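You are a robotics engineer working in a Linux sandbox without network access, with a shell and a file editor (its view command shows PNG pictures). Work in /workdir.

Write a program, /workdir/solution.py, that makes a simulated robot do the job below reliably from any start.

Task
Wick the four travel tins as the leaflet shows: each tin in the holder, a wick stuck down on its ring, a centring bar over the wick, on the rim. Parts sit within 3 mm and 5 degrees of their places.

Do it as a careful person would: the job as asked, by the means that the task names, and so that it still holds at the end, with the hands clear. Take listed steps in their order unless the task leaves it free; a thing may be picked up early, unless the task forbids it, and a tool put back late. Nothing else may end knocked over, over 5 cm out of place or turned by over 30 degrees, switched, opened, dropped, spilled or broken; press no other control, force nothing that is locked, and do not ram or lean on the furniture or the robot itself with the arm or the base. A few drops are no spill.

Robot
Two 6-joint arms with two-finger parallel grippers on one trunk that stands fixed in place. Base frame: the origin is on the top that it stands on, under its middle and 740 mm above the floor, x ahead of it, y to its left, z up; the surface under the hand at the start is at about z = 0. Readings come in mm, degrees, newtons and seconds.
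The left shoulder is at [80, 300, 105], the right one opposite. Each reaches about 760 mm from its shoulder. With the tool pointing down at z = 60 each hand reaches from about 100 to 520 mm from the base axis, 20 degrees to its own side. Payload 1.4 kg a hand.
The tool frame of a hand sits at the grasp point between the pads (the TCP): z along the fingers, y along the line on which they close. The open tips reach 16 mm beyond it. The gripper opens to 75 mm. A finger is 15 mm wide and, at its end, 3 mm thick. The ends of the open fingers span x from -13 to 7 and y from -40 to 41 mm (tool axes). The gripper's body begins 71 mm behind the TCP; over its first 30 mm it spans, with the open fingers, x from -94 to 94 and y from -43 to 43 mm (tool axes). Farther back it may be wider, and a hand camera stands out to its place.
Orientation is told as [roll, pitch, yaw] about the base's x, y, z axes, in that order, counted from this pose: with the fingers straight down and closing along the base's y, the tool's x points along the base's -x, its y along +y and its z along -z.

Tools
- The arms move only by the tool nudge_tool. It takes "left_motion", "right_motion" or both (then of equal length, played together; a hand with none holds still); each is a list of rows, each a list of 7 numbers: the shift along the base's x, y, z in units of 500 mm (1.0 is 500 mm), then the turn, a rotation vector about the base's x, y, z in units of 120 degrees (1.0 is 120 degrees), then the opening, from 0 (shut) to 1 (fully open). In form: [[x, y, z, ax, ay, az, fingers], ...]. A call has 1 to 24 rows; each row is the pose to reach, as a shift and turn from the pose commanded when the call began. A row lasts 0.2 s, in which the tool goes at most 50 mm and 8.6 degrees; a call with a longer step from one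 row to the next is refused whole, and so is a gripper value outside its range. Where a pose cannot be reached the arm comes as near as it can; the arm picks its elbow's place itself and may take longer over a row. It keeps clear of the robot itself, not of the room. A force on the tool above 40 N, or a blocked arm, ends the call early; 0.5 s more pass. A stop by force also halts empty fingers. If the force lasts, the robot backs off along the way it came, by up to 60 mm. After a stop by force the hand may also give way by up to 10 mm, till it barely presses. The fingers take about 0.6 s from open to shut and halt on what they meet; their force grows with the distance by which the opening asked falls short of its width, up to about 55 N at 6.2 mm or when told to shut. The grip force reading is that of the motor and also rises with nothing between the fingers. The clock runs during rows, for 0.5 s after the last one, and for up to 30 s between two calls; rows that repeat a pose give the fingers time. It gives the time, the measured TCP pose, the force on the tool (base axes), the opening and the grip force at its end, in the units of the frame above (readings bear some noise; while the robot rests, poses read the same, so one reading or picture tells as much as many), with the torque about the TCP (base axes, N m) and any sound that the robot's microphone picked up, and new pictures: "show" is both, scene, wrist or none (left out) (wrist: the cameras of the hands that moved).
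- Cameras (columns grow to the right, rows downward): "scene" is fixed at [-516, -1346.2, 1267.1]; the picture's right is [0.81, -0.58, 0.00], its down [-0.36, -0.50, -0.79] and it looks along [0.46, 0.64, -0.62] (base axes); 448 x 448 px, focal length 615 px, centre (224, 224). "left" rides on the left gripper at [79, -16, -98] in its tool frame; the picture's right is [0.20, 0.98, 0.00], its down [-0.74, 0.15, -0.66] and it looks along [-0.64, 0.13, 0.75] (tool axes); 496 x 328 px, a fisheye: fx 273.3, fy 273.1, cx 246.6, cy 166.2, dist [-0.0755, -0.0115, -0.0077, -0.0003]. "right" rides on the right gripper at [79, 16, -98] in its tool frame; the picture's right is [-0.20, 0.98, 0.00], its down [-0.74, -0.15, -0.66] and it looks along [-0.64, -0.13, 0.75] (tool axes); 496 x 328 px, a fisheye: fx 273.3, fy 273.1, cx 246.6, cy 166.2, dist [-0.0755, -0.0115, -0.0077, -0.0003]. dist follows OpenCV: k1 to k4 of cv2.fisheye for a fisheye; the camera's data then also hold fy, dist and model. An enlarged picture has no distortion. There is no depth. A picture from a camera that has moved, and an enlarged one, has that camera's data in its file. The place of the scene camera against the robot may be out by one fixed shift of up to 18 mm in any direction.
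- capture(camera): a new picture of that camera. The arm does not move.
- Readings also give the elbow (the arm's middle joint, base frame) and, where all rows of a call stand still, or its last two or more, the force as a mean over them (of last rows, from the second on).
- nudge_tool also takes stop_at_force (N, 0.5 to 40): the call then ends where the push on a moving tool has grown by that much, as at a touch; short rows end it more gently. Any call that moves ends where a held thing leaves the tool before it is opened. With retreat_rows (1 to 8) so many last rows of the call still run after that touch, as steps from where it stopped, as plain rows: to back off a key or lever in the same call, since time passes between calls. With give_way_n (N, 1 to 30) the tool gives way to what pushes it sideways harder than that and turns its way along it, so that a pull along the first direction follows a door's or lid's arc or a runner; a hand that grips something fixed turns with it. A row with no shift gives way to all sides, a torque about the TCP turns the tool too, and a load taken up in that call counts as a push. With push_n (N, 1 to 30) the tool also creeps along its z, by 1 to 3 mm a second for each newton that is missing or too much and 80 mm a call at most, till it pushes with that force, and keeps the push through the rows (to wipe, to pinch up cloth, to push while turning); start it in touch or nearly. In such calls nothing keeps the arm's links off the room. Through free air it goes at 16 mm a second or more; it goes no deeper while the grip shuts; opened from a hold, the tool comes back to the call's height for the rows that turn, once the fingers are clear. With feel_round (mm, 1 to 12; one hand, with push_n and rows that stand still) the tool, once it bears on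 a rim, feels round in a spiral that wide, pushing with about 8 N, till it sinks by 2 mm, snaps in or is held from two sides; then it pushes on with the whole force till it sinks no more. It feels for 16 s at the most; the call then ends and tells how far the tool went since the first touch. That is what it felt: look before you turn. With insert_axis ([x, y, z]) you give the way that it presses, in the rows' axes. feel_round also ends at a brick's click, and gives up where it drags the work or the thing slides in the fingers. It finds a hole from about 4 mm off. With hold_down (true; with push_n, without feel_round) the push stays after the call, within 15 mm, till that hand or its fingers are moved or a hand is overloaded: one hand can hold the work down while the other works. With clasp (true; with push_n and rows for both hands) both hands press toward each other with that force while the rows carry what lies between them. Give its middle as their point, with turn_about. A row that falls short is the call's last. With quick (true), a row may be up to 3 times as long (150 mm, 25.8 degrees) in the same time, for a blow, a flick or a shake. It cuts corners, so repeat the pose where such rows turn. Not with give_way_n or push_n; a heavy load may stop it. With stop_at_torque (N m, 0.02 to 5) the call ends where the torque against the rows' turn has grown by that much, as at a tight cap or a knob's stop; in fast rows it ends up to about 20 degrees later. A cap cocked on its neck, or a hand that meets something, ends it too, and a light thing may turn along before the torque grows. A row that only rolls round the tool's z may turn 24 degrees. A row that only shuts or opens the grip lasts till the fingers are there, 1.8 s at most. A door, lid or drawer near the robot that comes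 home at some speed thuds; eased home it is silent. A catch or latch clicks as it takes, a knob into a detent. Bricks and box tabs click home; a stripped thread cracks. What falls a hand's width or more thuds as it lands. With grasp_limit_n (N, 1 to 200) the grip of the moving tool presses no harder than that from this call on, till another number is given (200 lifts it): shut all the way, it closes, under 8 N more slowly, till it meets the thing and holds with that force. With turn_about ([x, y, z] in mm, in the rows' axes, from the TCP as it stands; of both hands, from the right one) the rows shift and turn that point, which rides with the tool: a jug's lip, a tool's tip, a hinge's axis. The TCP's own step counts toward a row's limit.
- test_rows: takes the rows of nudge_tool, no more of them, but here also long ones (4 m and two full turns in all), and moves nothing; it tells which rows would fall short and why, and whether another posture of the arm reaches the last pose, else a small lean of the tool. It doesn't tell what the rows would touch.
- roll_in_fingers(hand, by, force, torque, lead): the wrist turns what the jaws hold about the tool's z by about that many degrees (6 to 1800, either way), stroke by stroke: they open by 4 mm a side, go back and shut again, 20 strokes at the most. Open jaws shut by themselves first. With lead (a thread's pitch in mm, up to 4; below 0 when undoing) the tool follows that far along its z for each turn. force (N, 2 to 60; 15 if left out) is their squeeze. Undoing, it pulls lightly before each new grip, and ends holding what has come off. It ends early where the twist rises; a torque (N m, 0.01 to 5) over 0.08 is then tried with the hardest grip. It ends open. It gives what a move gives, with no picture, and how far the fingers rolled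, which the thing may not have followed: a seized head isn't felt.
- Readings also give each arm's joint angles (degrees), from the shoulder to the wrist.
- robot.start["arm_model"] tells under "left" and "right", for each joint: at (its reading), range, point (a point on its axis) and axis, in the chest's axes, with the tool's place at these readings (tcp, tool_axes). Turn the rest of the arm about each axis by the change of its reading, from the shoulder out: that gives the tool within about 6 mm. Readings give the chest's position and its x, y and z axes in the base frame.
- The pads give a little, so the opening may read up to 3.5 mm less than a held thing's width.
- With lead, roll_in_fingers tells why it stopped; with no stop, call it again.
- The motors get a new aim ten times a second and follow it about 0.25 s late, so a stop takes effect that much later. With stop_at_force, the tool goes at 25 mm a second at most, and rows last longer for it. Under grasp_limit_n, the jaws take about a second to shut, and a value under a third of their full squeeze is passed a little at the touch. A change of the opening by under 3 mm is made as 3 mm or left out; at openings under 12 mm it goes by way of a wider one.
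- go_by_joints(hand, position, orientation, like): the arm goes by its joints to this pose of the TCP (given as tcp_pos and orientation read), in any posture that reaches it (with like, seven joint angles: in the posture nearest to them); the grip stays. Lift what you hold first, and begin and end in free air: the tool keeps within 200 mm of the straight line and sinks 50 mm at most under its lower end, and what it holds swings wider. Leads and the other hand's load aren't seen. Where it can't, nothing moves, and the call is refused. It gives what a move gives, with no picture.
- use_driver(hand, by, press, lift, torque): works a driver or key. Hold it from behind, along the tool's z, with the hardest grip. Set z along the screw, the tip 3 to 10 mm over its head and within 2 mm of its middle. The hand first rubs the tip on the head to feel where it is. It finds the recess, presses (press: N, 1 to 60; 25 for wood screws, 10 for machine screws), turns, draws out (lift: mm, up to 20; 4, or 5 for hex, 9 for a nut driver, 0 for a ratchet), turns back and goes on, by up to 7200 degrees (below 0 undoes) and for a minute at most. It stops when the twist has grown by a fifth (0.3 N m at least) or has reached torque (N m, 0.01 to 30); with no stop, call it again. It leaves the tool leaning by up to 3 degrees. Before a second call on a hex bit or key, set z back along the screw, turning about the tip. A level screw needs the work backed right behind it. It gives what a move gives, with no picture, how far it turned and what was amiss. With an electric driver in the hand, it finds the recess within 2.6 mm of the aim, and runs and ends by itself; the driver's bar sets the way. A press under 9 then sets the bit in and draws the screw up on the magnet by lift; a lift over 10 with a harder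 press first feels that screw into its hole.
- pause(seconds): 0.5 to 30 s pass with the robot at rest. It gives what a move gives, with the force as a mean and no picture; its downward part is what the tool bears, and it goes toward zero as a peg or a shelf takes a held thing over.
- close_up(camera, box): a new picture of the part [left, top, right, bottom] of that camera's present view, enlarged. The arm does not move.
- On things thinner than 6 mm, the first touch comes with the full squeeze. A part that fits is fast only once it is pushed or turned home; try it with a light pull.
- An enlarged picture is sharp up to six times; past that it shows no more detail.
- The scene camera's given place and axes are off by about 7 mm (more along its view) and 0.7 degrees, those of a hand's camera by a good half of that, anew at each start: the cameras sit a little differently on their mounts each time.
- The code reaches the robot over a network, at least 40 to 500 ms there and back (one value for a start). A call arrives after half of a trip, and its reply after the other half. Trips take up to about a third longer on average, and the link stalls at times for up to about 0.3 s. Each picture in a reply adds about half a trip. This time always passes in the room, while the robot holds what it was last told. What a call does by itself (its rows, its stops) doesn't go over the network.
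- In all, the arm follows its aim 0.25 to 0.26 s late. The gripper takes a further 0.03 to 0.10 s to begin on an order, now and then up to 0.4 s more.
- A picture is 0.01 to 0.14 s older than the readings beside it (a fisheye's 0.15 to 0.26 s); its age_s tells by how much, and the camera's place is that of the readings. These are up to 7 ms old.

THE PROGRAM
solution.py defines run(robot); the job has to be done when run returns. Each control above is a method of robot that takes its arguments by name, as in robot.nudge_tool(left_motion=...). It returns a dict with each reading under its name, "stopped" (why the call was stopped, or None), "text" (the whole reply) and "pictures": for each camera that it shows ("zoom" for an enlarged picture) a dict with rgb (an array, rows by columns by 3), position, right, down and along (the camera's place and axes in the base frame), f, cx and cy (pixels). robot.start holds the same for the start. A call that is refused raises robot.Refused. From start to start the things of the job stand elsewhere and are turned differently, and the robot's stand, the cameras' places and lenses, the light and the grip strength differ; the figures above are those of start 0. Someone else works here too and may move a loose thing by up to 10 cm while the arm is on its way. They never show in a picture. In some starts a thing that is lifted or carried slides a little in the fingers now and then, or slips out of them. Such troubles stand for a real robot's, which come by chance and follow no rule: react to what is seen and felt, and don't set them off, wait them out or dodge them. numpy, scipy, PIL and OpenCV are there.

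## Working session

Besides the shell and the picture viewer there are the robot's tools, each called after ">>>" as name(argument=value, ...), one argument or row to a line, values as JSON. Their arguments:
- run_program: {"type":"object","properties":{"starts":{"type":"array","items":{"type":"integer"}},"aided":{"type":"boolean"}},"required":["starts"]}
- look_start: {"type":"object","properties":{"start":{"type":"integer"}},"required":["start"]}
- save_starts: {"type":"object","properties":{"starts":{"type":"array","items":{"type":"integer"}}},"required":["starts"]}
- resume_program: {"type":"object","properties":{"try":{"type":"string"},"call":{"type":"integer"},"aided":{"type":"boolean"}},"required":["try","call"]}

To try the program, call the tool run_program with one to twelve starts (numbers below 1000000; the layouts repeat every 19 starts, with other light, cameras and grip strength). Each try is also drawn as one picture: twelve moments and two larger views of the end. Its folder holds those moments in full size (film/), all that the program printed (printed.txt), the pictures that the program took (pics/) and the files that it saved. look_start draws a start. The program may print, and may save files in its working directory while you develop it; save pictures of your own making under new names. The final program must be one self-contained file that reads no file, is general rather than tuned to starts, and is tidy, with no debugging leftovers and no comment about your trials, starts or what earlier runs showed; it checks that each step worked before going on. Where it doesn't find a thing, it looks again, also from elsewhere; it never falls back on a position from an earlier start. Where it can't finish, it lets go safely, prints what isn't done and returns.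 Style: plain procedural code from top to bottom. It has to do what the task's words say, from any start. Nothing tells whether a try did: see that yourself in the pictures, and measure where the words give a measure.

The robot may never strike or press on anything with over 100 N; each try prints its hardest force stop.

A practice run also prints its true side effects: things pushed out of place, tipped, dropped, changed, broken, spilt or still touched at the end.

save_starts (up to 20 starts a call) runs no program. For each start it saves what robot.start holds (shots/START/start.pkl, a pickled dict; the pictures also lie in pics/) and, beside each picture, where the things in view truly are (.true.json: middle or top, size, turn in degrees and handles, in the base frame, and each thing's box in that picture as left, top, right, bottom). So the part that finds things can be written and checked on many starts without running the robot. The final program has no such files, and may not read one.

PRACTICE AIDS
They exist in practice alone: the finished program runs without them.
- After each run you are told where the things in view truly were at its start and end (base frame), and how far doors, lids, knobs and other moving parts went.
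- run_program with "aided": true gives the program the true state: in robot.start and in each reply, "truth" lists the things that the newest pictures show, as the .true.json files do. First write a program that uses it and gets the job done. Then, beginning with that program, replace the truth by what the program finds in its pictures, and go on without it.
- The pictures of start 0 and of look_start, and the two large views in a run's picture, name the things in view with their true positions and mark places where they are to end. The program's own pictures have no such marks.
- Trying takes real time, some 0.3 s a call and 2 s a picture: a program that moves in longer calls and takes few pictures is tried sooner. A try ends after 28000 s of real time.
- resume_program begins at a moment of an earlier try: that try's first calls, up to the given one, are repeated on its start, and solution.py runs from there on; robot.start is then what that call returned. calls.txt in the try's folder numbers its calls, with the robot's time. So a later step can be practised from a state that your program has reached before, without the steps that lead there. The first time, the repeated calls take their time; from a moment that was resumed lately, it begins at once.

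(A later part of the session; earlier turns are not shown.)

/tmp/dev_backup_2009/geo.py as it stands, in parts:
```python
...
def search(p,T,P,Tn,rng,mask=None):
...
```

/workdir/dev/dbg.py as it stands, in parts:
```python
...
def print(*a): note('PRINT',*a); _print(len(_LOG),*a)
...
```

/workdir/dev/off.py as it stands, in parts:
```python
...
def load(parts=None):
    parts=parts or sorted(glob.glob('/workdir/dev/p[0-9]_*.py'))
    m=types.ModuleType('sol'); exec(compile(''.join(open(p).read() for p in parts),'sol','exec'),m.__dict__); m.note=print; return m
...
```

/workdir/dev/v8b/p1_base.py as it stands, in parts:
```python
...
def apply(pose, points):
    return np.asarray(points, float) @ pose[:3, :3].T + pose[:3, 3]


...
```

```bash
cd /workdir/runs; for s in 187 195; do echo == $s; awk '/PLAN press/{p=1} p' 054_start$s/notes.txt | grep -v -e travel -e 'share' -e ' tin ' | cut -c1-170; done
```

```text
== 187
397 v108 t524 PLAN press right [ 323.3 -215.9] 135 11 [ 323.1 -214.9] 1
402 v109 t531 sits 1.00 [-0.7  1.7  0.1] 1.12 -0.68 bar
403 v110 t531 sits 1.00 [-0.2  0.3  0.1] 1.73 0 wick
406 v111 t534 sits 1.00 [-0.7  1.7  0. ] 0.93 -0.33 bar
407 v112 t534 sits 1.00 [-0.3 -0.1 -0.1] 1.24 0 wick
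409 v112 t539 nip 8.40 1.90
410 v112 t541 stick 11.90
413 v113 t543 sits 1.00 [-0.6  1.5  0.1] 1.14 -0.41 bar
414 v114 t543 sits 1.00 [-1.   0.8  0. ] 0.44 0 wick
414 v114 t543 PLAN press right [ 329.6 -303.8] 345 11 [ 329.4 -304.7] 0
417 v115 t550 sits 1.00 [-0.6  0.5  0.1] 1.79 -0.97 bar
418 v116 t550 sits 1.00 [-1.1 -0.3 -0.1] 0.41 0 wick
421 v117 t553 sits 1.00 [-1.7  0.5  0. ] 2.00 -1.60 bar
422 v118 t553 sits 1.00 [-1.7 -0.  -0.3] 0.31 0 wick
424 v118 t557 nip 32.50 1.60
426 v118 t561 nip 8.60 1.90
427 v118 t563 stick 15.00
430 v119 t566 sits 1.00 [-0.5  0.5  0. ] 1.86 -0.08 bar
431 v120 t566 sits 1.00 [-1.8  0.5 -0.1] 1.33 0 wick
431 v120 t566 PLAN press right [ 329.3 -303.6] 135 11 [ 329.4 -304.7] 0
434 v121 t572 sits 1.00 [-1.2  1.2  0. ] 1.17 -0.26 bar
435 v122 t572 sits 1.00 [-1.2 -0.4  0.1] 0.95 0 wick
438 v123 t576 sits 1.00 [-1.   1.   0.1] 1.01 -0.85 bar
439 v124 t576 sits 1.00 [-1.1 -0.1  0.2] 0.92 0 wick
441 v124 t579 nip 29.80 1.60
443 v124 t583 nip 8.40 1.90
444 v124 t585 stick 12.60
447 v125 t588 sits 1.00 [-1.2  1.2  0. ] 1.24 -0.74 bar
448 v126 t588 sits 1.00 [-0.8  0.3  0.1] 0.35 0 wick
448 v126 t588 PLAN press right [ 318.6 -125. ] 105 11 [ 316.9 -125.1] 2
450 v127 t591 sits 1.00 [-0.7 -0.1  0. ] 0.93 -0.77 bar
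451 v128 t591 sits 1.00 [ 1.6 -1.9  0. ] 2.75 0 wick
451 v128 t591 SHIFT
454 v129 t594 sits 1.00 [-0.6 -0.3 -0.1] 0.89 -0.61 bar
455 v130 t594 sits 1.00 [ 0.9 -0.3 -0. ] 1.50 0 wick
460 v130 t600 crept [ 0.4  0.2  2.9 -0.2  0.1 -0.1]
461 v130 t601 lower True [-0.8 -0.6 -0.4 -0.2  0.1 -0.1] [-0.7, -0.6, 0.5]
464 v131 t603 sits 1.00 [-0.6  0.2  0. ] 1.23 -1.17 bar
465 v132 t603 sits 1.00 [ 1.1 -0.1  0.1] 0.50 0 wick
468 v133 t607 sits 1.00 [-0.6  0.1  0. ] 0.94 -1.05 bar
469 v134 t607 sits 1.00 [-0.1 -0.   0.1] 0.49 0 wick
471 v134 t611 nip 8.20 1.90
472 v134 t613 stick 11.00
475 v135 t615 sits 1.00 [-0.7  0.2 -0. ] 1.25 -1.24 bar
476 v136 t615 sits 1.00 [-0.  -0.1 -0. ] 0.50 0 wick
476 v136 t615 PLAN press left [312.8 -33.9] 285 11 [310.6 -35.3] 3
482 v137 t628 sits 1.00 [ 0.5 -0.3 -0. ] 1.51 0.28 bar
483 v138 t628 sits 1.00 [1.3 0.3 0. ] 0.80 0 wick
486 v139 t632 sits 1.00 [ 0.5 -0.2 -0. ] 1.52 0.18 bar
487 v140 t632 sits 1.00 [ 1.7  0.1 -0.1] 0.78 0 wick
488 v140 t634 nip 24.40 1.60
490 v140 t638 nip 18.70 1.60
492 v140 t641 nip 54.70 1.20
493 v140 t643 stick 10.50
496 v141 t645 sits 1.00 [ 1.  -0.2 -0. ] 1.68 0.28 bar
497 v142 t645 sits 1.00 [ 1.5  0.7 -0.1] 0.98 0 wick
500 v142 t653 PRINT All four tins are wicked.
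513 v143 t670 TEXT ['right hand out of reach, approached as far as the arm can: row 6 (row 6: joint 4 at its end (1 is at the shoulder); short by 29.0 mm and 6.0 degrees)
516 v143 t672 AUDIT 0 1/1/1 25/25/25
517 v143 t674 TEXT ['right hand out of reach, approached as far as the arm can: row 4 (row 4: joint 4 at its end (1 is at the shoulder); short by 18.0 mm and 5.0 degrees)
517 v143 t674 release [ 199.8 -599.4   52.4] [0.01, -0.01, 1.0] [-0.09, 0.0, -1.0]
533 v144 t696 TEXT ['right hand out of reach, approached as far as the arm can: row 2 (row 2: joint 4 at its end (1 is at the shoulder); short by 34.0 mm and 6.0 degrees)
536 v144 t699 AUDIT 1 1/2/1 29/33/29
537 v144 t701 TEXT ['right hand out of reach, approached as far as the arm can: row 4 (row 4: joint 4 at its end (1 is at the shoulder); short by 20.0 mm and 5.0 degrees)
537 v144 t701 release [ 299.8 -539.9   51.5] [0.0, 0.0, 1.0] [0.0, 0.0, -1.0]
552 v145 t721 TEXT ['right hand out of reach, approached as far as the arm can: row 6 (row 6: joint 4 at its end (1 is at the shoulder); short by 5.0 mm and 0.0 degrees)'
553 v145 t722 TEXT ['right hand out of reach, approached as far as the arm can: row 2 (row 2: joint 4 at its end (1 is at the shoulder); short by 35.0 mm and 4.0 degrees)
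557 v145 t727 AUDIT 2 1/1/1 29/29/29
558 v145 t728 TEXT ['right hand out of reach, approached as far as the arm can: row 4 (row 4: joint 4 at its end (1 is at the shoulder); short by 17.0 mm and 4.0 degrees)
558 v145 t728 release [ 380.2 -460.3   51.8] [0.0, 0.0, 1.0] [0.0, 0.0, -1.0]
573 v146 t750 TEXT ['right hand out of reach, approached as far as the arm can: row 6 (row 6: joint 4 at its end (1 is at the shoulder); short by 5.0 mm and 0.0 degrees)'
574 v146 t751 TEXT ['right hand out of reach, approached as far as the arm can: row 4 (row 4: joint 4 at its end (1 is at the shoulder); short by 23.0 mm and 2.0 degrees)
575 v146 t753 TEXT ['right hand out of reach, approached as far as the arm can: row 6 (row 6: joint 4 at its end (1 is at the shoulder); short by 46.0 mm and 4.0 degrees)
578 v146 t755 AUDIT 3 1/1/1 26/26/26
579 v146 t757 TEXT ['right hand out of reach, approached as far as the arm can: row 4 (row 4: joint 4 at its end (1 is at the shoulder); short by 18.0 mm and 5.0 degrees)
579 v146 t757 release [179.6 -20.7  53. ] [0.0, 0.01, 1.0] [-0.09, 0.0, -1.0]
== 195
398 v105 t554 PLAN press left [308.  -51.1] 285 11 [304.7 -50.1] 3
405 v106 t569 sits 1.00 [-0.9  1.1  0. ] 1.52 -0.21 bar
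406 v107 t569 sits 1.00 [0.8 0.1 0.1] 1.47 0 wick
409 v108 t573 sits 1.00 [-0.6  1.3  0.1] 1.12 0.49 bar
410 v109 t573 sits 1.00 [ 1.4 -0.5  0.3] 1.97 0 wick
412 v109 t577 nip 28.00 1.50
414 v109 t581 nip 9.30 1.90
415 v109 t584 stick 8.50
416 v109 t585 stick 10.40
419 v110 t588 sits 1.00 [-0.5  0.6 -0. ] 1.05 0.65 bar
420 v111 t588 sits 1.00 [-1.1 -0.5  0.2] 0.70 0 wick
420 v111 t588 PLAN press right [ 300.2 -229.9] 105 11 [ 298.4 -230. ] 1
427 v112 t604 sits 1.00 [-0.9 -0.4  0. ] 1.33 0.36 bar
428 v113 t604 sits 1.00 [-1.3 -2.3 -0.3] 0.79 0 wick
428 v113 t604 SHIFT
431 v114 t608 sits 1.00 [-0.7 -0.6 -0. ] 1.18 0.26 bar
432 v115 t608 sits 1.00 [ 1.5 -0.2 -0. ] 1.25 0 wick
437 v115 t615 crept [ 0.5 -0.5  2.9 -0.2 -0.  -0.3]
438 v115 t616 lower True [-0.3 -0.5 -0.3 -0.2 -0.1  0.1] [-1.5, -0.8, 1.3]
441 v116 t618 sits 1.00 [-0.8 -0.4  0. ] 1.30 0.19 bar
442 v117 t618 sits 1.00 [-0.6 -1.   0. ] 0.61 0 wick
445 v118 t622 sits 1.00 [-1.  -0.3  0. ] 1.58 0.80 bar
446 v119 t622 sits 1.00 [-0.6 -0.3 -0. ] 0.87 0 wick
450 v119 t629 nip 8.90 1.90
451 v119 t631 stick 9.90
454 v120 t634 sits 1.00 [-0.9 -0.4  0. ] 1.31 0.18 bar
455 v121 t634 sits 1.00 [ 0.8 -0.7  0. ] 0.58 0 wick
455 v121 t634 PLAN press right [ 297.3 -320.6] 300 11 [ 295.3 -319.9] 0
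458 v122 t641 sits 1.00 [0.3 0.  0.1] 1.86 0.70 bar
459 v123 t641 sits 1.00 [ 1.7 -0.2  0.1] 1.03 0 wick
462 v124 t645 sits 1.00 [0.2 0.  0.1] 1.71 0.70 bar
463 v125 t645 sits 1.00 [ 2.3 -0.3  0.2] 1.16 0 wick
466 v125 t650 nip 36.00 1.50
468 v125 t654 nip 22.60 1.50
470 v125 t658 nip 9.30 2.10
471 v125 t661 stick 13.00
474 v126 t663 sits 1.00 [-1.2 -1.1  0.1] 1.79 0.11 bar
475 v127 t663 sits 1.00 [-1.  -1.8  0.2] 0.56 0 wick
475 v127 t663 PLAN press right [ 293.5 -322.5] 60 11 [ 295.3 -319.9] 0
478 v128 t670 sits 1.00 [-0.3 -0.4  0.2] 1.49 -0.26 bar
479 v129 t670 sits 1.00 [ 0.3 -0.8 -0. ] 0.29 0 wick
482 v130 t674 sits 1.00 [-0.6 -0.4  0.2] 1.40 0.12 bar
483 v131 t674 sits 1.00 [ 0.2 -0.8 -0.1] 0.85 0 wick
485 v131 t678 nip 33.30 1.50
487 v131 t682 nip 22.90 1.50
489 v131 t686 nip 8.80 1.90
490 v131 t688 stick 13.40
493 v132 t691 sits 1.00 [-0.8 -0.4  0.1] 1.09 0.14 bar
494 v133 t691 sits 1.00 [ 0.1 -0.9 -0. ] 0.20 0 wick
494 v133 t691 PLAN press right [ 302.  -138.3] 105 11 [ 301.6 -140. ] 2
496 v134 t694 sits 1.00 [ 0.7 -0.4 -0. ] 1.38 -0.03 bar
497 v135 t694 sits 1.00 [ 0.7 -0.6 -0. ] 0.69 0 wick
500 v136 t698 sits 1.00 [ 0.8 -0.5  0.1] 1.29 -0.04 bar
501 v137 t698 sits 1.00 [ 0.8 -0.4 -0.2] 0.49 0 wick
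502 v137 t702 nip 35.20 1.30
504 v137 t706 nip 23.60 1.50
506 v137 t710 nip 9.30 1.90
507 v137 t712 stick 13.90
510 v138 t715 sits 1.00 [ 0.9 -0.4 -0. ] 1.48 -0.38 bar
511 v139 t715 sits 1.00 [ 0.5 -1.2 -0.2] 0.55 0 wick
513 v139 t722 PRINT All four tins are wicked.
523 v140 t737 TEXT ['right hand out of reach, approached as far as the arm can: row 5 (row 5: joint 4 at its end (1 is at the shoulder); short by 15.0 mm and 0.0 degrees)
524 v140 t738 TEXT ['right hand out of reach, approached as far as the arm can: row 1 (row 1: joint 4 at its end (1 is at the shoulder); short by 26.0 mm and 5.0 degrees)
527 v140 t741 AUDIT 0 0/0/0 28/28/28
528 v140 t742 TEXT ['right hand out of reach, approached as far as the arm can: row 2 (row 2: joint 4 at its end (1 is at the shoulder); short by 7.0 mm and 2.0 degrees)'
528 v140 t742 release [140.  -19.2  51.5] [0.0, 0.01, 1.0] [0.0, 0.0, -1.0]
545 v141 t769 TEXT ['right hand out of reach, approached as far as the arm can: row 5 (row 5: joint 4 at its end (1 is at the shoulder); short by 18.0 mm and 0.0 degrees)
546 v141 t770 TEXT ['right hand out of reach, approached as far as the arm can: row 1 (row 1: joint 4 at its end (1 is at the shoulder); short by 23.0 mm and 3.0 degrees)
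549 v141 t773 AUDIT 1 1/1/1 28/28/28
550 v141 t774 TEXT ['right hand out of reach, approached as far as the arm can: row 2 (row 2: joint 4 at its end (1 is at the shoulder); short by 6.0 mm and 2.0 degrees)'
550 v141 t774 release [ 260.7 -480.6   51.5] [0.0, -0.0, 1.0] [0.0, 0.0, -1.0]
564 v142 t795 TEXT ['right hand out of reach, approached as far as the arm can: row 6 (row 6: joint 4 at its end (1 is at the shoulder); short by 20.0 mm and 0.0 degrees)
565 v142 t796 TEXT ['right hand out of reach, approached as far as the arm can: row 2 (row 2: joint 4 at its end (1 is at the shoulder); short by 33.0 mm and 3.0 degrees)
568 v142 t800 AUDIT 2 1/1/1 29/29/29
569 v142 t802 TEXT ['right hand out of reach, approached as far as the arm can: row 3 (row 3: joint 4 at its end (1 is at the shoulder); short by 4.0 mm and 1.0 degrees)'
569 v142 t802 release [ 179.8 -559.7   52.3] [0.01, -0.01, 1.0] [-0.09, 0.0, -1.0]
585 v143 t826 TEXT ['right hand out of reach, approached as far as the arm can: row 5 (row 5: joint 4 at its end (1 is at the shoulder); short by 7.0 mm and 0.0 degrees)'
586 v143 t828 TEXT ['right hand out of reach, approached as far as the arm can: row 4 (row 4: joint 4 at its end (1 is at the shoulder); short by 32.0 mm and 3.0 degrees)
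587 v143 t829 TEXT ['right hand out of reach, approached as far as the arm can: row 5 (row 5: joint 4 at its end (1 is at the shoulder); short by 32.0 mm and 3.0 degrees)
590 v143 t832 AUDIT 3 1/0/1 27/31/27
591 v143 t834 TEXT ['right hand out of reach, approached as far as the arm can: row 3 (row 3: joint 4 at its end (1 is at the shoulder); short by 4.0 mm and 1.0 degrees)'
591 v143 t834 release [ 178.9 -119.8   53. ] [0.01, 0.02, 1.0] [-0.17, 0.0, -0.98]
```

```bash
cd /workdir/runs; for s in 192; do echo == $s; awk '/PLAN press/{p=1} p' 054_start$s/notes.txt | grep -v -e travel -e 'share' -e ' tin ' -e 'bar$' | cut -c1-150; done; cat ../dev/tr.py
```

```text
== 192
392 v107 t532 PLAN press right [ 315.5 -316. ] 345 11 [ 315. -315.] 0
398 v109 t539 sits 1.00 [-1.1 -0.6  0.1] 1.57 0 wick
402 v111 t542 sits 1.00 [ 0.3 -0.7  0. ] 0.76 0 wick
404 v111 t547 nip 9.20 2.00
405 v111 t549 stick 13.00
409 v113 t552 sits 1.00 [-1.  -0.4 -0.1] 0.95 0 wick
409 v113 t552 PLAN press left [317.3 -46. ] 225 11 [315. -45.] 3
416 v115 t565 sits 1.00 [ 0.1 -1.7  0.2] 0.59 0 wick
420 v117 t569 sits 1.00 [ 0.3 -1.5  0.1] 0.47 0 wick
424 v117 t574 nip 34.10 1.50
426 v117 t578 nip 21.30 1.50
428 v117 t581 nip 6.80 2.00
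429 v117 t583 stick 8.50
430 v117 t584 stick 9.70
434 v119 t587 sits 1.00 [ 0.8 -2.3 -0.1] 0.56 0 wick
434 v119 t587 PLAN press right [317.6 -46.1] 45 11 [315. -45.] 3
441 v121 t601 sits 1.00 [-0.1 -2.4 -0. ] 0.95 0 wick
445 v123 t605 sits 1.00 [-0.2  0.2  0.2] 3.27 0 wick
449 v123 t610 nip 29.60 1.50
451 v123 t614 nip 19.80 1.50
453 v123 t618 nip 8.50 1.90
454 v123 t620 stick 11.30
458 v125 t622 sits 1.00 [ 0.7 -2.3  0. ] 1.02 0 wick
458 v125 t622 PLAN press left [318.2 -44.1] 285 11 [315. -45.] 3
466 v127 t637 sits 1.00 [ 0.8 -2.7  0.3] 0.89 0 wick
466 v127 t637 SHIFT
470 v129 t641 sits 1.00 [ 0.8 -1.7  0.3] 1.31 0 wick
474 v129 t647 crept [ 0.6  0.1  2.6  0.1 -0.1  0.3]
475 v129 t648 lower True [ 0.3  1.2  0.9  0.  -0.1  0.2] [-0.8, 1.4, -0.2]
479 v131 t650 sits 1.00 [ 2.2 -1.4  0.1] 0.75 0 wick
479 v131 t650 SHIFT
483 v133 t654 sits 1.00 [ 2.1 -0.9  0.2] 1.06 0 wick
489 v133 t661 crept [ 0.2  0.4  2.8 -0.  -0.3  0.3]
490 v133 t662 lower True [ 0.5 -0.5 -0.1 -0.2 -0.3 -0.1] [-1.1, 0.9, 0.0]
494 v135 t665 sits 1.00 [ 1.9  0.  -0.1] 1.03 0 wick
498 v137 t668 sits 1.00 [ 2.2 -0.7  0. ] 0.65 0 wick
500 v137 t673 nip 8.30 1.90
501 v137 t675 stick 9.70
505 v139 t677 sits 1.00 [ 2.3 -1.2  0.1] 1.30 0 wick
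505 v139 t677 PLAN bar right [318.1 -44.9] 180 6 [315. -45.] 3
514 v140 t694 size_up 0.84 [-0.7  2.1  1.9 -0.1 -0.1  0. ]
517 v141 t697 size_up 0.86 [ 2.8 -2.  -0.9 -0.5 -0.6 -0.3]
521 v142 t702 held 0.78 [-0.2 -0.6 -0.5  0.4 -0.2  0. ]
521 v142 t702 aim 13 [-0.5  1.4  2.1  0.5  0.2  0. ]
525 v142 t706 crept [-0.8  0.3  4.7  0.1  0.1  0. ]
526 v142 t706 lower False [ 1.4  1.  -2.1  0.2 -0.1 -0.1] [0.4, 0.2, 4.2]
527 v142 t708 lower True [ 1.   0.7 -1.7  0.5 -0.3 -0. ] [-1.4, -0.5, -0.6]
530 v143 t710 PLAN press right [317.5 -44.6] 345 11 [315. -45.] 3
536 v145 t716 sits 1.00 [ 0.6 -2.7  0.2] 3.24 0 wick
536 v145 t716 SHIFT
540 v147 t720 sits 1.00 [ 2.1 -1.6  0.3] 3.79 0 wick
544 v147 t726 crept [-0.8 -1.1  1.1 -0.2  0.1  0.1]
545 v147 t727 lower True [-0.9 -0.8 -0.2 -0.1  0.1  0.1] [0.4, 0.4, 0.1]
549 v149 t729 sits 1.00 [-0.4 -0.6 -0.1] 0.62 0 wick
553 v151 t732 sits 1.00 [ 0.3 -1.1  0.1] 0.15 0 wick
555 v151 t737 nip 8.20 2.00
556 v151 t739 stick 7.80
557 v151 t740 stick 13.90
561 v153 t742 sits 1.00 [-1.  -2.1 -0. ] 0.97 0 wick
561 v153 t742 PLAN bar left [316.7 -46.4] 180 6 [315. -45.] 3
569 v154 t759 size_up 0.89 [-0.9 -1.7 -0.8  0.2 -0.4 -0.1]
572 v155 t763 size_up 0.78 [ 1.9 -0.5  0.2  0.9  0.3 -0.5]
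576 v156 t767 held 0.72 [ 1.1  0.2 -1.6 -0.4  1.  -1. ]
576 v156 t767 aim 13 [ 1.2 -0.8  0.2 -0.3 -1.  -1.3]
580 v156 t771 crept [-0.8  0.7  3.6  0.2  0.1 -0.1]
581 v156 t772 lower True [-0.3  0.4  0.6  0.  -0.  -0.2] [-0.6, -1.1, 0.5]
584 v157 t774 PLAN press right [315.8 -46.2] 255 0 [315. -45.] 3
591 v159 t787 sits 1.00 [ 2.9 -1.2  0. ] 0.56 0 wick
591 v159 t787 SHIFT
595 v161 t790 sits 1.00 [ 2.2 -0.7  0. ] 0.50 0 wick
599 v161 t796 crept [-1.  -0.5  2.8  0.   0.2  0.1]
600 v161 t798 lower True [-0.5  0.1  0.1  0.1  0.1  0.1] [-0.2, -0.2, -0.3]
604 v163 t800 sits 1.00 [-0.9 -1.3  0. ] 0.00 0 wick
608 v165 t804 sits 1.00 [ 0.1 -1.4  0.1] 1.57 0 wick
610 v165 t808 nip 8.70 2.00
611 v165 t810 stick 9.30
615 v167 t813 sits 1.00 [-0.2 -2.1  0. ] 0.00 0 wick
615 v167 t813 PLAN press left [316.3 -46.5] 225 11 [315. -45.] 3
623 v169 t828 sits 1.00 [ 0.1 -1.3 -0. ] 0.76 0 wick
627 v171 t831 sits 1.00 [-0.1 -2.1  0.3] 0.92 0 wick
629 v171 t835 nip 8.00 1.90
630 v171 t837 stick 8.10
631 v171 t839 stick 10.90
635 v173 t841 sits 1.00 [ 0.5 -3.1 -0.1] 1.01 0 wick
635 v173 t841 PLAN press right [318.2 -46.5] 45 11 [315. -45.] 3
642 v175 t855 sits 1.00 [ 0.2 -2.4  0. ] 0.00 0 wick
646 v177 t858 sits 1.00 [ 0.1 -3.4 -0.1] 0.68 0 wick
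648 v177 t862 nip 30.20 1.50
650 v177 t866 nip 8.40 1.90
651 v177 t868 stick 8.20
652 v177 t870 stick 11.40
656 v179 t872 sits 1.00 [ 0.1 -3.3 -0.1] 0.86 0 wick
656 v179 t872 PLAN press left [317.7 -45.8] 15 -10 [315. -45.] 3
663 v181 t886 sits 1.00 [-0.4 -1.4  0. ] 0.00 0 wick
667 v183 t889 sits 1.00 [-0.1 -3.1 -0. ] 0.95 0 wick
670 v183 t894 nip 11.00 1.90
671 v183 t896 stick 4.70
672 v183 t897 stick 5.50
673 v183 t898 stick 9.20
677 v185 t901 sits 1.00 [-1.5 -1.9  0. ] 0.00 0 wick
677 v185 t901 PLAN press right [ 315.6 -224.7] 120 11 [ 315. -225.] 1
684 v187 t914 sits 1.00 [ 1.  -0.8  0.1] 1.14 0 wick
688 v189 t917 sits 1.00 [1.4 0.2 0.2] 0.63 0 wick
690 v189 t921 nip 11.10 1.90
691 v189 t923 stick 13.10
695 v191 t926 sits 1.00 [ 0.9 -0.9 -0. ] 0.72 0 wick
695 v191 t926 PLAN press right [ 314.5 -134.9] 120 11 [ 315. -135.] 2
698 v193 t928 sits 1.00 [-0.3  1.5 -0.1] 1.71 0 wick
702 v195 t932 sits 1.00 [-0.4  1.6  0.1] 1.66 0 wick
704 v195 t936 nip 32.80 1.50
706 v195 t939 nip 20.30 1.50
708 v195 t943 nip 9.10 2.00
709 v195 t945 stick 8.30
710 v195 t946 stick 12.20
714 v197 t949 sits 1.00 [0.7 1.7 0. ] 0.78 0 wick
714 v197 t949 PLAN press left [ 317.3 -132.9] 300 23 [ 315. -135.] 2
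722 v199 t965 sits 1.00 [1.  0.7 0.5] 0.51 0 wick
726 v201 t968 sits 1.00 [1.3 0.3 0.1] 2.25 0 wick
729 v201 t973 nip 34.10 1.50
731 v201 t976 nip 20.90 1.50
733 v201 t980 nip 8.60 2.00
734 v201 t982 stick 6.20
735 v201 t984 stick 7.60
736 v201 t985 stick 8.60
737 v201 t986 stick 8.40
741 v203 t989 sits 1.00 [ 0.5  0.1 -0.3] 1.05 0 wick
741 v203 t989 PLAN bar right [ 318.  -137.3] 180 6 [ 315. -135.] 2
749 v204 t1004 size_up 0.90 [ 0.5 -0.5 -1.6 -0.2 -0.6 -0.7]
752 v205 t1008 size_up 0.74 [-0.6  0.2  0.6 -0.   0.6 -0.3]
755 v206 t1012 held 0.75 [-0.7 -0.4  1.2  0.  -1.2 -0.2]
755 v206 t1012 aim 13 [-0.4  0.7  2.5 -0.1  1.1 -0.6]
759 v206 t1016 crept [ 0.8  0.4  5.9  0.1  0.  -0.1]
760 v206 t1017 lower True [-0.5 -0.3 -1.   0.1  0.1 -0.1] [-0.4, -0.3, 1.0]
763 v207 t1019 PLAN press right [ 316.5 -136.1] 330 6 [ 315. -135.] 2
769 v209 t1026 sits 1.00 [-0.2  1.4  0. ] 1.76 0 wick
773 v211 t1030 sits 1.00 [-1.9  2.  -0.1] 1.89 0 wick
775 v211 t1034 nip 8.80 1.90
776 v211 t1036 stick 9.80
780 v213 t1039 sits 1.00 [-0.5 -1.   0. ] 0.69 0 wick
781 v213 t1043 PRINT All four tins are wicked.
792 v214 t1059 TEXT ['right hand out of reach, approached as far as the arm can: row 1 (row 1: joint 4 at its end (1 is at the shoulder); short by 28.
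795 v214 t1062 AUDIT 0 0/0/0 28/28/28
796 v214 t1064 TEXT ['right hand out of reach, approached as far as the arm can: row 4 (row 4: joint 4 at its end (1 is at the shoulder); short by 24.
796 v214 t1064 release [ 159.4 -601.1   52.1] [-0.0, -0.0, 1.0] [0.0, 0.0, -1.0]
808 v215 t1084 TEXT ['right hand out of reach, approached as far as the arm can: row 6 (row 6: joint 4 at its end (1 is at the shoulder); short by 3.0
809 v215 t1084 TEXT ['right hand out of reach, approached as far as the arm can: row 1 (row 1: joint 4 at its end (1 is at the shoulder); short by 22.
812 v215 t1088 AUDIT 1 1/1/1 28/28/28
813 v215 t1089 TEXT ['right hand out of reach, approached as far as the arm can: row 3 (row 3: joint 4 at its end (1 is at the shoulder); short by 4.0
813 v215 t1089 release [ 259.6 -540.3   51. ] [-0.01, -0.0, 1.0] [0.0, 0.0, -1.0]
825 v216 t1108 TEXT ['right hand out of reach, approached as far as the arm can: row 6 (row 6: joint 4 at its end (1 is at the shoulder); short by 10.
826 v216 t1109 TEXT ['right hand out of reach, approached as far as the arm can: row 2 (row 2: joint 4 at its end (1 is at the shoulder); short by 33.
829 v216 t1113 AUDIT 2 1/1/1 28/28/28
830 v216 t1114 TEXT ['right hand out of reach, approached as far as the arm can: row 3 (row 3: joint 4 at its end (1 is at the shoulder); short by 4.0
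830 v216 t1114 release [ 339.5 -459.9   51.4] [-0.01, -0.0, 1.0] [0.0, 0.0, -1.0]
843 v217 t1134 TEXT ['right hand out of reach, approached as far as the arm can: row 6 (row 6: joint 4 at its end (1 is at the shoulder); short by 9.0
844 v217 t1136 TEXT ['right hand out of reach, approached as far as the arm can: row 3 (row 3: joint 4 at its end (1 is at the shoulder); short by 23.
845 v217 t1137 TEXT ['right hand out of reach, approached as far as the arm can: row 5 (row 5: joint 4 at its end (1 is at the shoulder); short by 24.
848 v217 t1140 AUDIT 3 1/1/1 28/37/28
849 v217 t1142 TEXT ['right hand out of reach, approached as far as the arm can: row 5 (row 5: joint 4 at its end (1 is at the shoulder); short by 23.
849 v217 t1142 release [180.1 -19.6  51.3] [0.01, 0.01, 1.0] [-0.09, 0.0, -1.0]
import pickle,sys
# tr.py run from to name : calls with truth of things by name
D=pickle.load(open(f'../runs/{sys.argv[1]}/log.pkl','rb')); a,b=int(sys.argv[2]),int(sys.argv[3]); nm=sys.argv[4] if len(sys.argv)>4 else None
N={}
for l in open(f'../runs/{sys.argv[1]}/notes.txt'): N.setdefault(int(l.split()[0]),[]).append(l.rstrip().split(' ',1)[1][:150])
last=set()
for i in range(a-1,min(b,len(D['log']))):
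    n,ar,r=D['log'][i]
    h='left' if 'left_motion' in ar else 'right'
    if n=='nudge_tool' and '-q' not in sys.argv: print(i+1,h[0],len(ar[h+'_motion']),r[h+'_tcp_pos'],r[h+'_orientation'],r[h+'_opening'],'F',r[h+'_wrist_force'][2],(r['stopped'] or '')[16:70])
    if nm and r.get('truth'):
        cur={(tuple(int(x) for x in t['centre']),int(t['yaw']),t['tilt']) for t in r['truth'] if nm in t['name']}
        if cur-last: print(i+1,'   truth',*sorted(cur-last))
        last|=cur
    for l in N.get(i+1,[]): print(i+1,'  ',l)
```

```bash
cd /workdir/dev; cat cyc.py; for i in 5 6 7 8 9; do echo "=== var$i"; cat var$i.py; done; cat an5.py; ls ../runs | tail -80 | tr '\n' ' '
```

```text
# dev only: press / tip test / put back, many times
import json as _json
_rng=np.random.default_rng(); VAR={}; last={}; lastv={}; _TRIALS=[]
def tip_test(index):
    th=in_pocket(index); pose=shifted(seat('tin',index),[0,0,8]); plans=[]
    for hand in HANDS:
        c=grip_costs(hand,'tin',pose,others(index=index),60)+np.square((TILTS-5)/5)
        plans+=[(c[t,k],hand,TURNS[t],TILTS[k]) for t in (0,12) for k in range(len(TILTS))]
    _,hand,turned,tilt=min(plans); tool=grip_pose('tin',pose,turned,tilt)
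    park(HANDS[hand=='left']); set_fingers(hand,75); travel(hand,shifted(tool,[0,0,85]))
    sight_holder(look(hand)); settle(hand,shifted(tool,[0,0,40]),1); move(hand,tool,15); settle(hand,tool,0.8)
    tin=th['tin']; tin['pose']=seat('tin',index); ARMS[hand]['opening']=0; play(hand,[read_pose(hand)]*2,grasp_limit_n=20)
    tin['grip']=inverse(true_pose(hand))@tin['pose']; ARMS[hand]['held']=tin; tin['pocket']=None
    WORLD['things']=[t for t in WORLD['things'] if t['pocket']!=index]
    move(hand,shifted(true_pose(hand),[0,0,20]),5); move(hand,shifted(true_pose(hand),[0,0,130]),20); back=read_angles(hand)
    def truth():
        T=call('capture',camera=hand)['truth']; p=tin['pose'][:3,3]
        near=[[t for t in T if n in t['name'] and np.linalg.norm(np.array(t['centre'])-p)<75] for n in ('travel tin','tabbed','centring')]
        return [v[0]['tilt'] if v else None for v in near]
    a=posture(hand,about_base(hand,270,-40,230,0,0))[0][0]; a[5]=0; a[3]-=tilt; swing(hand,a); res=[]
    C=np.array([[*a[:3],x,y,z] for x in range(-84,85,3) for y in range(10,171,4) for z in (-90,0,90)]); P=true_poses(hand,C,ARMS[hand]['errors'])@tin['grip']
    b=C[(abs(P[:,2,2]-np.cos(np.radians(62)))*3+abs(P[:,2,1])*5+abs(C-a).sum(1)/1000).argmin()]
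    b0=C[(abs(P[:,2,2]-np.cos(np.radians(28)))*6+abs(P[:,2,1])*5+abs(C-a).sum(1)/1000+abs(C-(a+b)/2).sum(1)/500).argmin()]
    t0=truth(); swing(hand,b0); t1=truth(); swing(hand,a); swing(hand,back)
    place=seat('tin',index); move(hand,shifted(place,[0,0,52])@inverse(tin['grip'])); 
    globals()['measure_held']=lambda *a: None
    try: put_in(hand,aim(hand,place,index,52),index)
    except Setback as s: note('TRIAL put',str(s)); tin['pocket']=index
    globals()['measure_held']=_measure_held
    WORLD['things']+=[th['wick'],th['bar']]; th['bar']['pose']=seat('bar',index); inspect(hand,th['bar'],index)
    return t0,t1
_measure_held=measure_held
def cycle():
    keep=[in_pocket(i) for i in range(4)]
    for k in range(NTRIALS):
        index=k%4; th=keep[index]
        if len(th)<3: continue
        for i in range(4):
            for t in keep[i].values(): t['pocket']=i
        WORLD['things']=[t for e in keep for t in e.values()]
        try:
            VAR.clear(); VAR.update(choose(k)); n0=len(_LOG)
            if VAR['v']!='ctl':
                for h in HANDS: ARMS[h]['tried']['wick']=ARMS[h]['tried']['wick'][-1:]; ARMS[h]['tried']['tin']=[]
                w=th['wick']; w['pose']=seat('wick',index); hand,_,turned,tilt,place,_=plan_mending(w); tool=grip_pose('wick',place,turned,tilt)
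                approach(hand,28,tool); pts=apply(seat('tin',index),cylinder(32,0,60))
                for back in (30,0):
                    tin=measure_tin(look_closer(hand,pts),index,[])
                    if tin is not None: place=shifted(tin,[0,0,TIN_FLOOR])
                    tool=grip_pose('wick',place,turned,tilt); settle(hand,backed_off(tool,back),1)
                    if back: move(hand,tool)
                VAR['side']=side=round(_rng.uniform(-4,4),1)
                settle(hand,tool@frame([0,side,0]),0.7); set_fingers(hand,0,grasp_limit_n=30)
                VAR['loosened']=bool(_rng.random()<0.75)
                if VAR['loosened']: move(hand,shifted(true_pose(hand),[0,0,5]))
                set_fingers(hand,24); move(hand,backed_off(true_pose(hand)))
                w.update(pose=place,mendings=0,stuck=False,off=0,astray=False); th['bar']['astray']=False; n0=len(_LOG); VAR['hand']=hand; VAR['tilt']=int(tilt)
                while needs_mending(w):
                    w['mendings']+=1; press_home(hand,w,turned,tilt,index)
                VAR['m']=w['mendings']; VAR['stuck']=bool(w['stuck'])
            n1=len(_LOG); offs=[round(float(t['off']),2) for t in th.values()]
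            TT=_LOG[-1][2]['truth']; VAR['true']=[min(([round(t['centre'][0]-pocket(index)[0]),round(t['centre'][1]-pocket(index)[1]),round(wrap(t['yaw'],180))] for t in TT if n in t['name']),key=lambda q:np.hypot(*q[:2]),default=None) for n in ('travel tin','tabbed','centring')]; t0,t1=tip_test(index); lastv[index]=VAR['v']; last[index]=None in t1[:2] or abs(t1[0]-t1[1])<3
            _TRIALS.append(dict(VAR,k=k,index=index,n0=n0,n1=n1,t0=t0,t1=t1,offs=offs)); note('TRIAL',str(_TRIALS[-1]))
            _json.dump(_TRIALS,open('trials.json','w'),default=float); th['bar']['pocket']=index
            if th['bar']['off']>2.5: transfer(*plan_mending(th['bar']))
        except Exception as s:
            note('TRIAL FAIL',repr(s)); globals()['measure_held']=_measure_held
            try: free_hands()
            except Setback: pass
    _json.dump(_TRIALS,open('trials.json','w'),default=float)
_next_mending=next_mending
def next_mending(things): return _next_mending(t for t in things if not bar_over(t['kind'],t['pose']))
def report(): cycle(); withdraw()
=== var5
NTRIALS=32
def choose(k): return dict(v='ctl' if last.get(k%4) and lastv[k%4]!='ctl' else 'TY'[_rng.integers(2)])
def method(hand,w,place,tool,index):
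    v=VAR['v']
    def ramp(depth,n,**k): play(hand,[shifted(read_pose(hand),[0,0,-z]) for z in np.linspace(0,depth,n+1)[1:]],**k)
    ARMS[hand]['opening']=0; play(hand,[read_pose(hand)]*3,grasp_limit_n=4)
    ramp(7,10)
    if v=='Y': call('pause',seconds=10)
    else: ramp(3,6,grasp_limit_n=1)
    set_fingers(hand,24)
=== var6
NTRIALS=26
def choose(k): return dict(v='V',d=round(_rng.uniform(1,4.5),1)) if _rng.random()<0.5 else dict(v='W',d=round(_rng.uniform(1.9,2.9),2))
def method(hand,w,place,tool,index):
    v=VAR['v']
    def ramp(depth,n,**k): play(hand,[shifted(read_pose(hand),[0,0,-z]) for z in [*np.linspace(0,depth,n+1)[1:],depth,depth,depth]],**k)
    if v=='V':
        ARMS[hand]['opening']=0; play(hand,[read_pose(hand)]*6,grasp_limit_n=4); ramp(VAR['d'],5)
    else:
        ARMS[hand]['opening']=VAR['d']/75; play(hand,[read_pose(hand)]*6,grasp_limit_n=200); ramp(7,10)
    set_fingers(hand,24)
=== var7
NTRIALS=20
_o=int(_rng.integers(3))
def choose(k): return dict(v='KUK'[(k+_o)%3])
def method(hand,w,place,tool,index):
    v=VAR['v']
    def ramp(depth,n,**k): return play(hand,[shifted(read_pose(hand),[0,0,-z]) for z in np.linspace(0,depth,n+1)[1:]],**k)[hand+'_wrist_force'][2]
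    if v=='K':
        move(hand,shifted(tool,[0,0,36])); set_fingers(hand,0,grasp_limit_n=30)
        for gap in (8,3):
            inspect(hand,w,index); w['pocket']=index; top=apply(w['pose'],[0,0,WICK_LENGTH]); note('top',dict(kind='wick',pose=w['pose'],place=place,tool=true_pose(hand)))
            goal=frame(top+[0,0,3],tool[:3,:3])@frame([-2,0,-15.5]); settle(hand,goal,0.6)
        F=[]
        for _ in range(5):
            F.append(round(float(play(hand,[shifted(read_pose(hand),[0,0,-z]) for z in (1,2,3,3)])[hand+'_wrist_force'][2]),1))
            if F[-1]>7: break
        VAR['F']=F; VAR['tip']=(apply(true_pose(hand),[2,0,15.5])-top).round(1).tolist(); VAR['view']=len(_VIEWS); look_closer(hand,apply(w['pose'],cylinder(10,0,100)))
        ramp(-10,4)
    if v=='U':
        settle(hand,shifted(tool,[0,0,17]),0.7); ARMS[hand]['opening']=0; play(hand,[read_pose(hand)]*3,grasp_limit_n=8); VAR['F']=[float(ramp(6,8))]
        if VAR['F'][0]<7: VAR['F'].append(float(ramp(4,5)))
        set_fingers(hand,24)
=== var8
NTRIALS=20
def choose(k): return dict(v='AB'[_rng.integers(2)])
_stick_down=stick_down
def stick_down(hand):
    if VAR.get('v')!='B': return _stick_down(hand)
    ARMS[hand].update(held=None,opening=24/75)
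    play(hand,[shifted(read_pose(hand),[0,0,-d]) for d in (1,2,3,4,5,6,7,7,7,7,7,7,7,7)],shut_rows=10)
    move(hand,backed_off(true_pose(hand))); return True
=== var9
NTRIALS=20
def choose(k): return dict(v='CR'[_rng.integers(2)])
_close_on=close_on
def close_on(hand,thing,squeeze=30):
    _close_on(hand,thing,squeeze)
    if squeeze==LIGHT_SQUEEZE:
        VAR.setdefault('g',[]).append(WORLD['now'][hand+'_finger_force'])
        for _ in range(2):
            if VAR.get('v')=='R' and WORLD['now'][hand+'_finger_force']>14:
                ARMS[hand]['held']=None; set_fingers(hand,14); _close_on(hand,thing,squeeze); VAR['g'].append(WORLD['now'][hand+'_finger_force'])
import json,pickle,sys,glob,numpy as np
from scipy.spatial.transform import Rotation as R
np.set_printoptions(suppress=True,linewidth=220,precision=1)
rows=[]
for d in sorted(sum((glob.glob('../runs/'+a+'_*') for a in sys.argv[1:]),[])):
    try: TT=json.load(open(d+'/trials.json'))
    except FileNotFoundError: continue
    D=pickle.load(open(d+'/log.pkl','rb')); L=D['log']
    for t in TT:
        b=t['t1']
        if None in b[:2] or t['v'] in('N','ctl'): continue
        ok=abs(b[1]-b[0])<2; calls=[(n,ar,r) for n,ar,r in L[t['n0']:t['n1']] if n=='nudge_tool']
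        h='left' if 'left_motion' in calls[-1][1] else 'right'
        rel=[i for i,c in enumerate(calls) if c[1].get(h+'_motion') and c[1][h+'_motion'][0][6]==0 and c[1][h+'_motion'][-1][6]>0]
        if not rel: continue
        j=rel[-1]; i=j
        while calls[i-1][1][h+'_motion'][-1][6]==0: i-=1
        seq=calls[i-1:j+2]; yaw=R.from_euler('z',seq[0][2][h+'_orientation'][2],degrees=True).inv(); p0=np.array(seq[0][2][h+'_tcp_pos'])
        S=[dict(p=yaw.apply(np.array(c[2][h+'_tcp_pos'])-p0),F=yaw.apply(c[2][h+'_wrist_force']),T=yaw.apply(c[2][h+'_ft_torque']),op=c[2][h+'_opening'],ff=c[2][h+'_finger_force'],t=c[2]['clock'],ori=np.array(c[2][h+'_orientation']),stop=c[2]['stopped']) for c in seq]
        si=[r for r in D['recs'] if r['tag']=='sits' and r['kind']=='wick' and t['n0']<r['n']<=t['n1']]
        e=[yaw.apply(s['args'][1]) for s in si]; ln=[yaw.apply(np.degrees(s['pose'][:3,2])) for s in si]
        rows.append(dict(t,ok=ok,S=int(d[-3:]),seq=S,e=e,ln=ln,run=d[8:11],z0=p0[2]))
pickle.dump(rows,open('/tmp/rows5.pkl','wb'))
028_start125 029_start125 030_start125 031_start125 032_start125 033_start125 034_start125 035_start125 036_start125 037_start125 038_start125 039_start160 039_start161 039_start163 040_start160 040_start161 040_start163 041_start161 042_start163 043_start160 044_start160 045_start160 046_start160 047_start160 047_start161 047_start163 047_start164 047_start166 047_start167 048_start160 048_start163 048_start164 048_start167 049_start160 049_start163 049_start164 049_start167 049_start171 049_start173 050_start160 050_start163 050_start164 050_start167 050_start171 050_start173 050_start176 050_start177 050_start178 050_start179 051_start160 051_start163 051_start164 051_start167 051_start171 051_start173 051_start177 051_start180 052_start171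 052_start173 052_start177 052_start180 052_start181 052_start182 052_start183 052_start184 052_start185 052_start186 053_start163 053_start164 053_start167 054_start187 054_start188 054_start189 054_start190 054_start191 054_start192 054_start193 054_start194 054_start195 054_start196 
```

```bash
cd /workdir/dev; export OMP_NUM_THREADS=1 OPENBLAS_NUM_THREADS=1; cat an6.py; cat > an7.py <<'E'
import json,pickle,sys,glob,re,numpy as np
from scipy.spatial.transform import Rotation as R
np.set_printoptions(suppress=True,linewidth=220,precision=1)
rows=[]
def trial(D,n0,n1,ok,tag):
    L=D['log']
    calls=[(n,ar,r) for n,ar,r in L[n0:n1] if n=='nudge_tool']
    rel=[(i,h) for i,c in enumerate(calls) for h in('left','right') if c[1].get(h+'_motion') and c[1][h+'_motion'][0][6]==0 and c[1][h+'_motion'][-1][6]>0]
    if not rel: return
    j,h=rel[-1]; i=j
    while calls[i-1][1][h+'_motion'][-1][6]==0: i-=1
    seq=calls[i-1:j+2]; yaw=R.from_euler('z',seq[0][2][h+'_orientation'][2],degrees=True).inv(); p0=np.array(seq[0][2][h+'_tcp_pos'])
    S=[dict(p=yaw.apply(np.array(c[2][h+'_tcp_pos'])-p0),F=yaw.apply(c[2][h+'_wrist_force']),T=yaw.apply(c[2][h+'_ft_torque']),op=c[2][h+'_opening'],ff=c[2][h+'_finger_force'],t=c[2]['clock'],ori=np.array(c[2][h+'_orientation']),stop=c[2]['stopped']) for c in seq]
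    si=[r for r in D['recs'] if r['tag']=='sits' and r['kind']=='wick' and n0<r['n']<=n1]
    e=[yaw.apply(s['args'][1]) for s in si]; ln=[yaw.apply(np.degrees(s['pose'][:3,2])) for s in si]
    rows.append(dict(ok=ok,tag=tag,seq=S,e=e,ln=ln,hand=h))
for d in sorted(sum((glob.glob('../runs/'+a+'_*') for a in sys.argv[1:]),[])):
    D=pickle.load(open(d+'/log.pkl','rb'))
    try:
        for t in json.load(open(d+'/trials.json')):
            b=t['t1']
            if None in b[:2] or t['v'] in('N','ctl'): continue
            trial(D,t['n0'],t['n1'],abs(b[1]-b[0])<2,f"{d[8:]} k{t['k']} i{t['index']} {t['v']} {b}")
    except FileNotFoundError:
        N=open(d+'/notes.txt').read().split('\n'); P=[(int(l.split()[0]),int(l.split()[-1]),'press' in l) for l in N if ' PLAN ' in l and l.split()[-1]!='None']
        end=[int(l.split()[0]) for l in N if 'PRINT All four' in l or 'PRINT Not done' in l][0]
        for l in N:
            m=re.search(r'AUDIT (\d) \S+ (\d+)/(\d+)/(\d+)',l)
            if m:
                ix,a,b,c=map(int,m.groups()); ks=[k for k,p in enumerate(P) if p[1]==ix and p[2]]
                if ks: trial(D,P[ks[-1]][0],P[ks[-1]+1][0] if ks[-1]+1<len(P) else end,abs(a-b)<2,f"{d[8:]} i{ix} {a}/{b}/{c}")
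pickle.dump(rows,open('/tmp/rows7.pkl','wb'))
E
python3 an7.py 052 053 054; python3 - <<'E'
import pickle,numpy as np
np.set_printoptions(suppress=True,linewidth=220,precision=1)
rows=pickle.load(open('/tmp/rows7.pkl','rb')); print(len(rows),sum(r['ok'] for r in rows))
for r in rows:
    if not r['ok']:
        print(r['tag'],r['hand'],'e',*r['e'][-2:],'ln',*[l[:2] for l in r['ln'][-2:]])
        for s in r['seq']: print('    ',s['p'],s['F'],s['op'],s['ff'],s['ori'])
E
```

```text
import json,pickle,sys,glob,numpy as np
from scipy.spatial.transform import Rotation as R
np.set_printoptions(suppress=True,linewidth=220,precision=1)
for d in sorted(sum((glob.glob('../runs/'+a+'_*') for a in sys.argv[2:]),[])):
    try: TT=json.load(open(d+'/trials.json'))
    except FileNotFoundError: continue
    D=pickle.load(open(d+'/log.pkl','rb')); L=D['log']
    for t in TT:
        b=t['t1']
        if None in b[:2] or t['v'] not in sys.argv[1]: continue
        ok=abs(b[1]-b[0])<2; calls=[(n,ar,r) for n,ar,r in L[t['n0']:t['n1']] if n=='nudge_tool']
        h='left' if 'left_motion' in calls[-1][1] else 'right'
        js=[i for i,c in enumerate(calls) if c[1].get('grasp_limit_n')==8]
        if not js: continue
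        seq=calls[js[0]:js[0]+4]; yaw=R.from_euler('z',seq[0][2][h+'_orientation'][2],degrees=True).inv(); p0=np.array(seq[0][2][h+'_tcp_pos'])
        out=[]; c0=calls[js[0]-1][2]['clock']
        for c in seq:
            p=yaw.apply(np.array(c[2][h+'_tcp_pos'])-p0); F=yaw.apply(c[2][h+'_wrist_force'])
            out.append(f"[{p[0]:.1f} {p[1]:.1f} {p[2]:.1f} F{F[2]:.0f} o{c[2][h+'_opening']:.1f} g{c[2][h+'_finger_force']:.0f} dt{c[2]['clock']-c0:.1f}]"); c0=c[2]['clock']
            if c[2][h+'_opening']>10: break
        print('ok' if ok else 'XX',d[-3:],t['v'],*out)Traceback (most recent call last):
  File "/workdir/dev/an7.py", line 20, in <module>
    for t in json.load(open(d+'/trials.json')):
                       ~~~~^^^^^^^^^^^^^^^^^^
FileNotFoundError: [Errno 2] No such file or directory: '../runs/053_start163/trials.json'

During handling of the above exception, another exception occurred:

Traceback (most recent call last):
  File "/workdir/dev/an7.py", line 26, in <module>
    end=[int(l.split()[0]) for l in N if 'PRINT All four' in l or 'PRINT Not done' in l][0]
        ~~~~~~~~~~~~~~~~~~~~~~~~~~~~~~~~~~~~~~~~~~~~~~~~~~~~~~~~~~~~~~~~~~~~~~~~~~~~~~~~^^^
IndexError: list index out of range
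Traceback (most recent call last):
  File "<stdin>", line 3, in <module>
FileNotFoundError: [Errno 2] No such file or directory: '/tmp/rows7.pkl'
```

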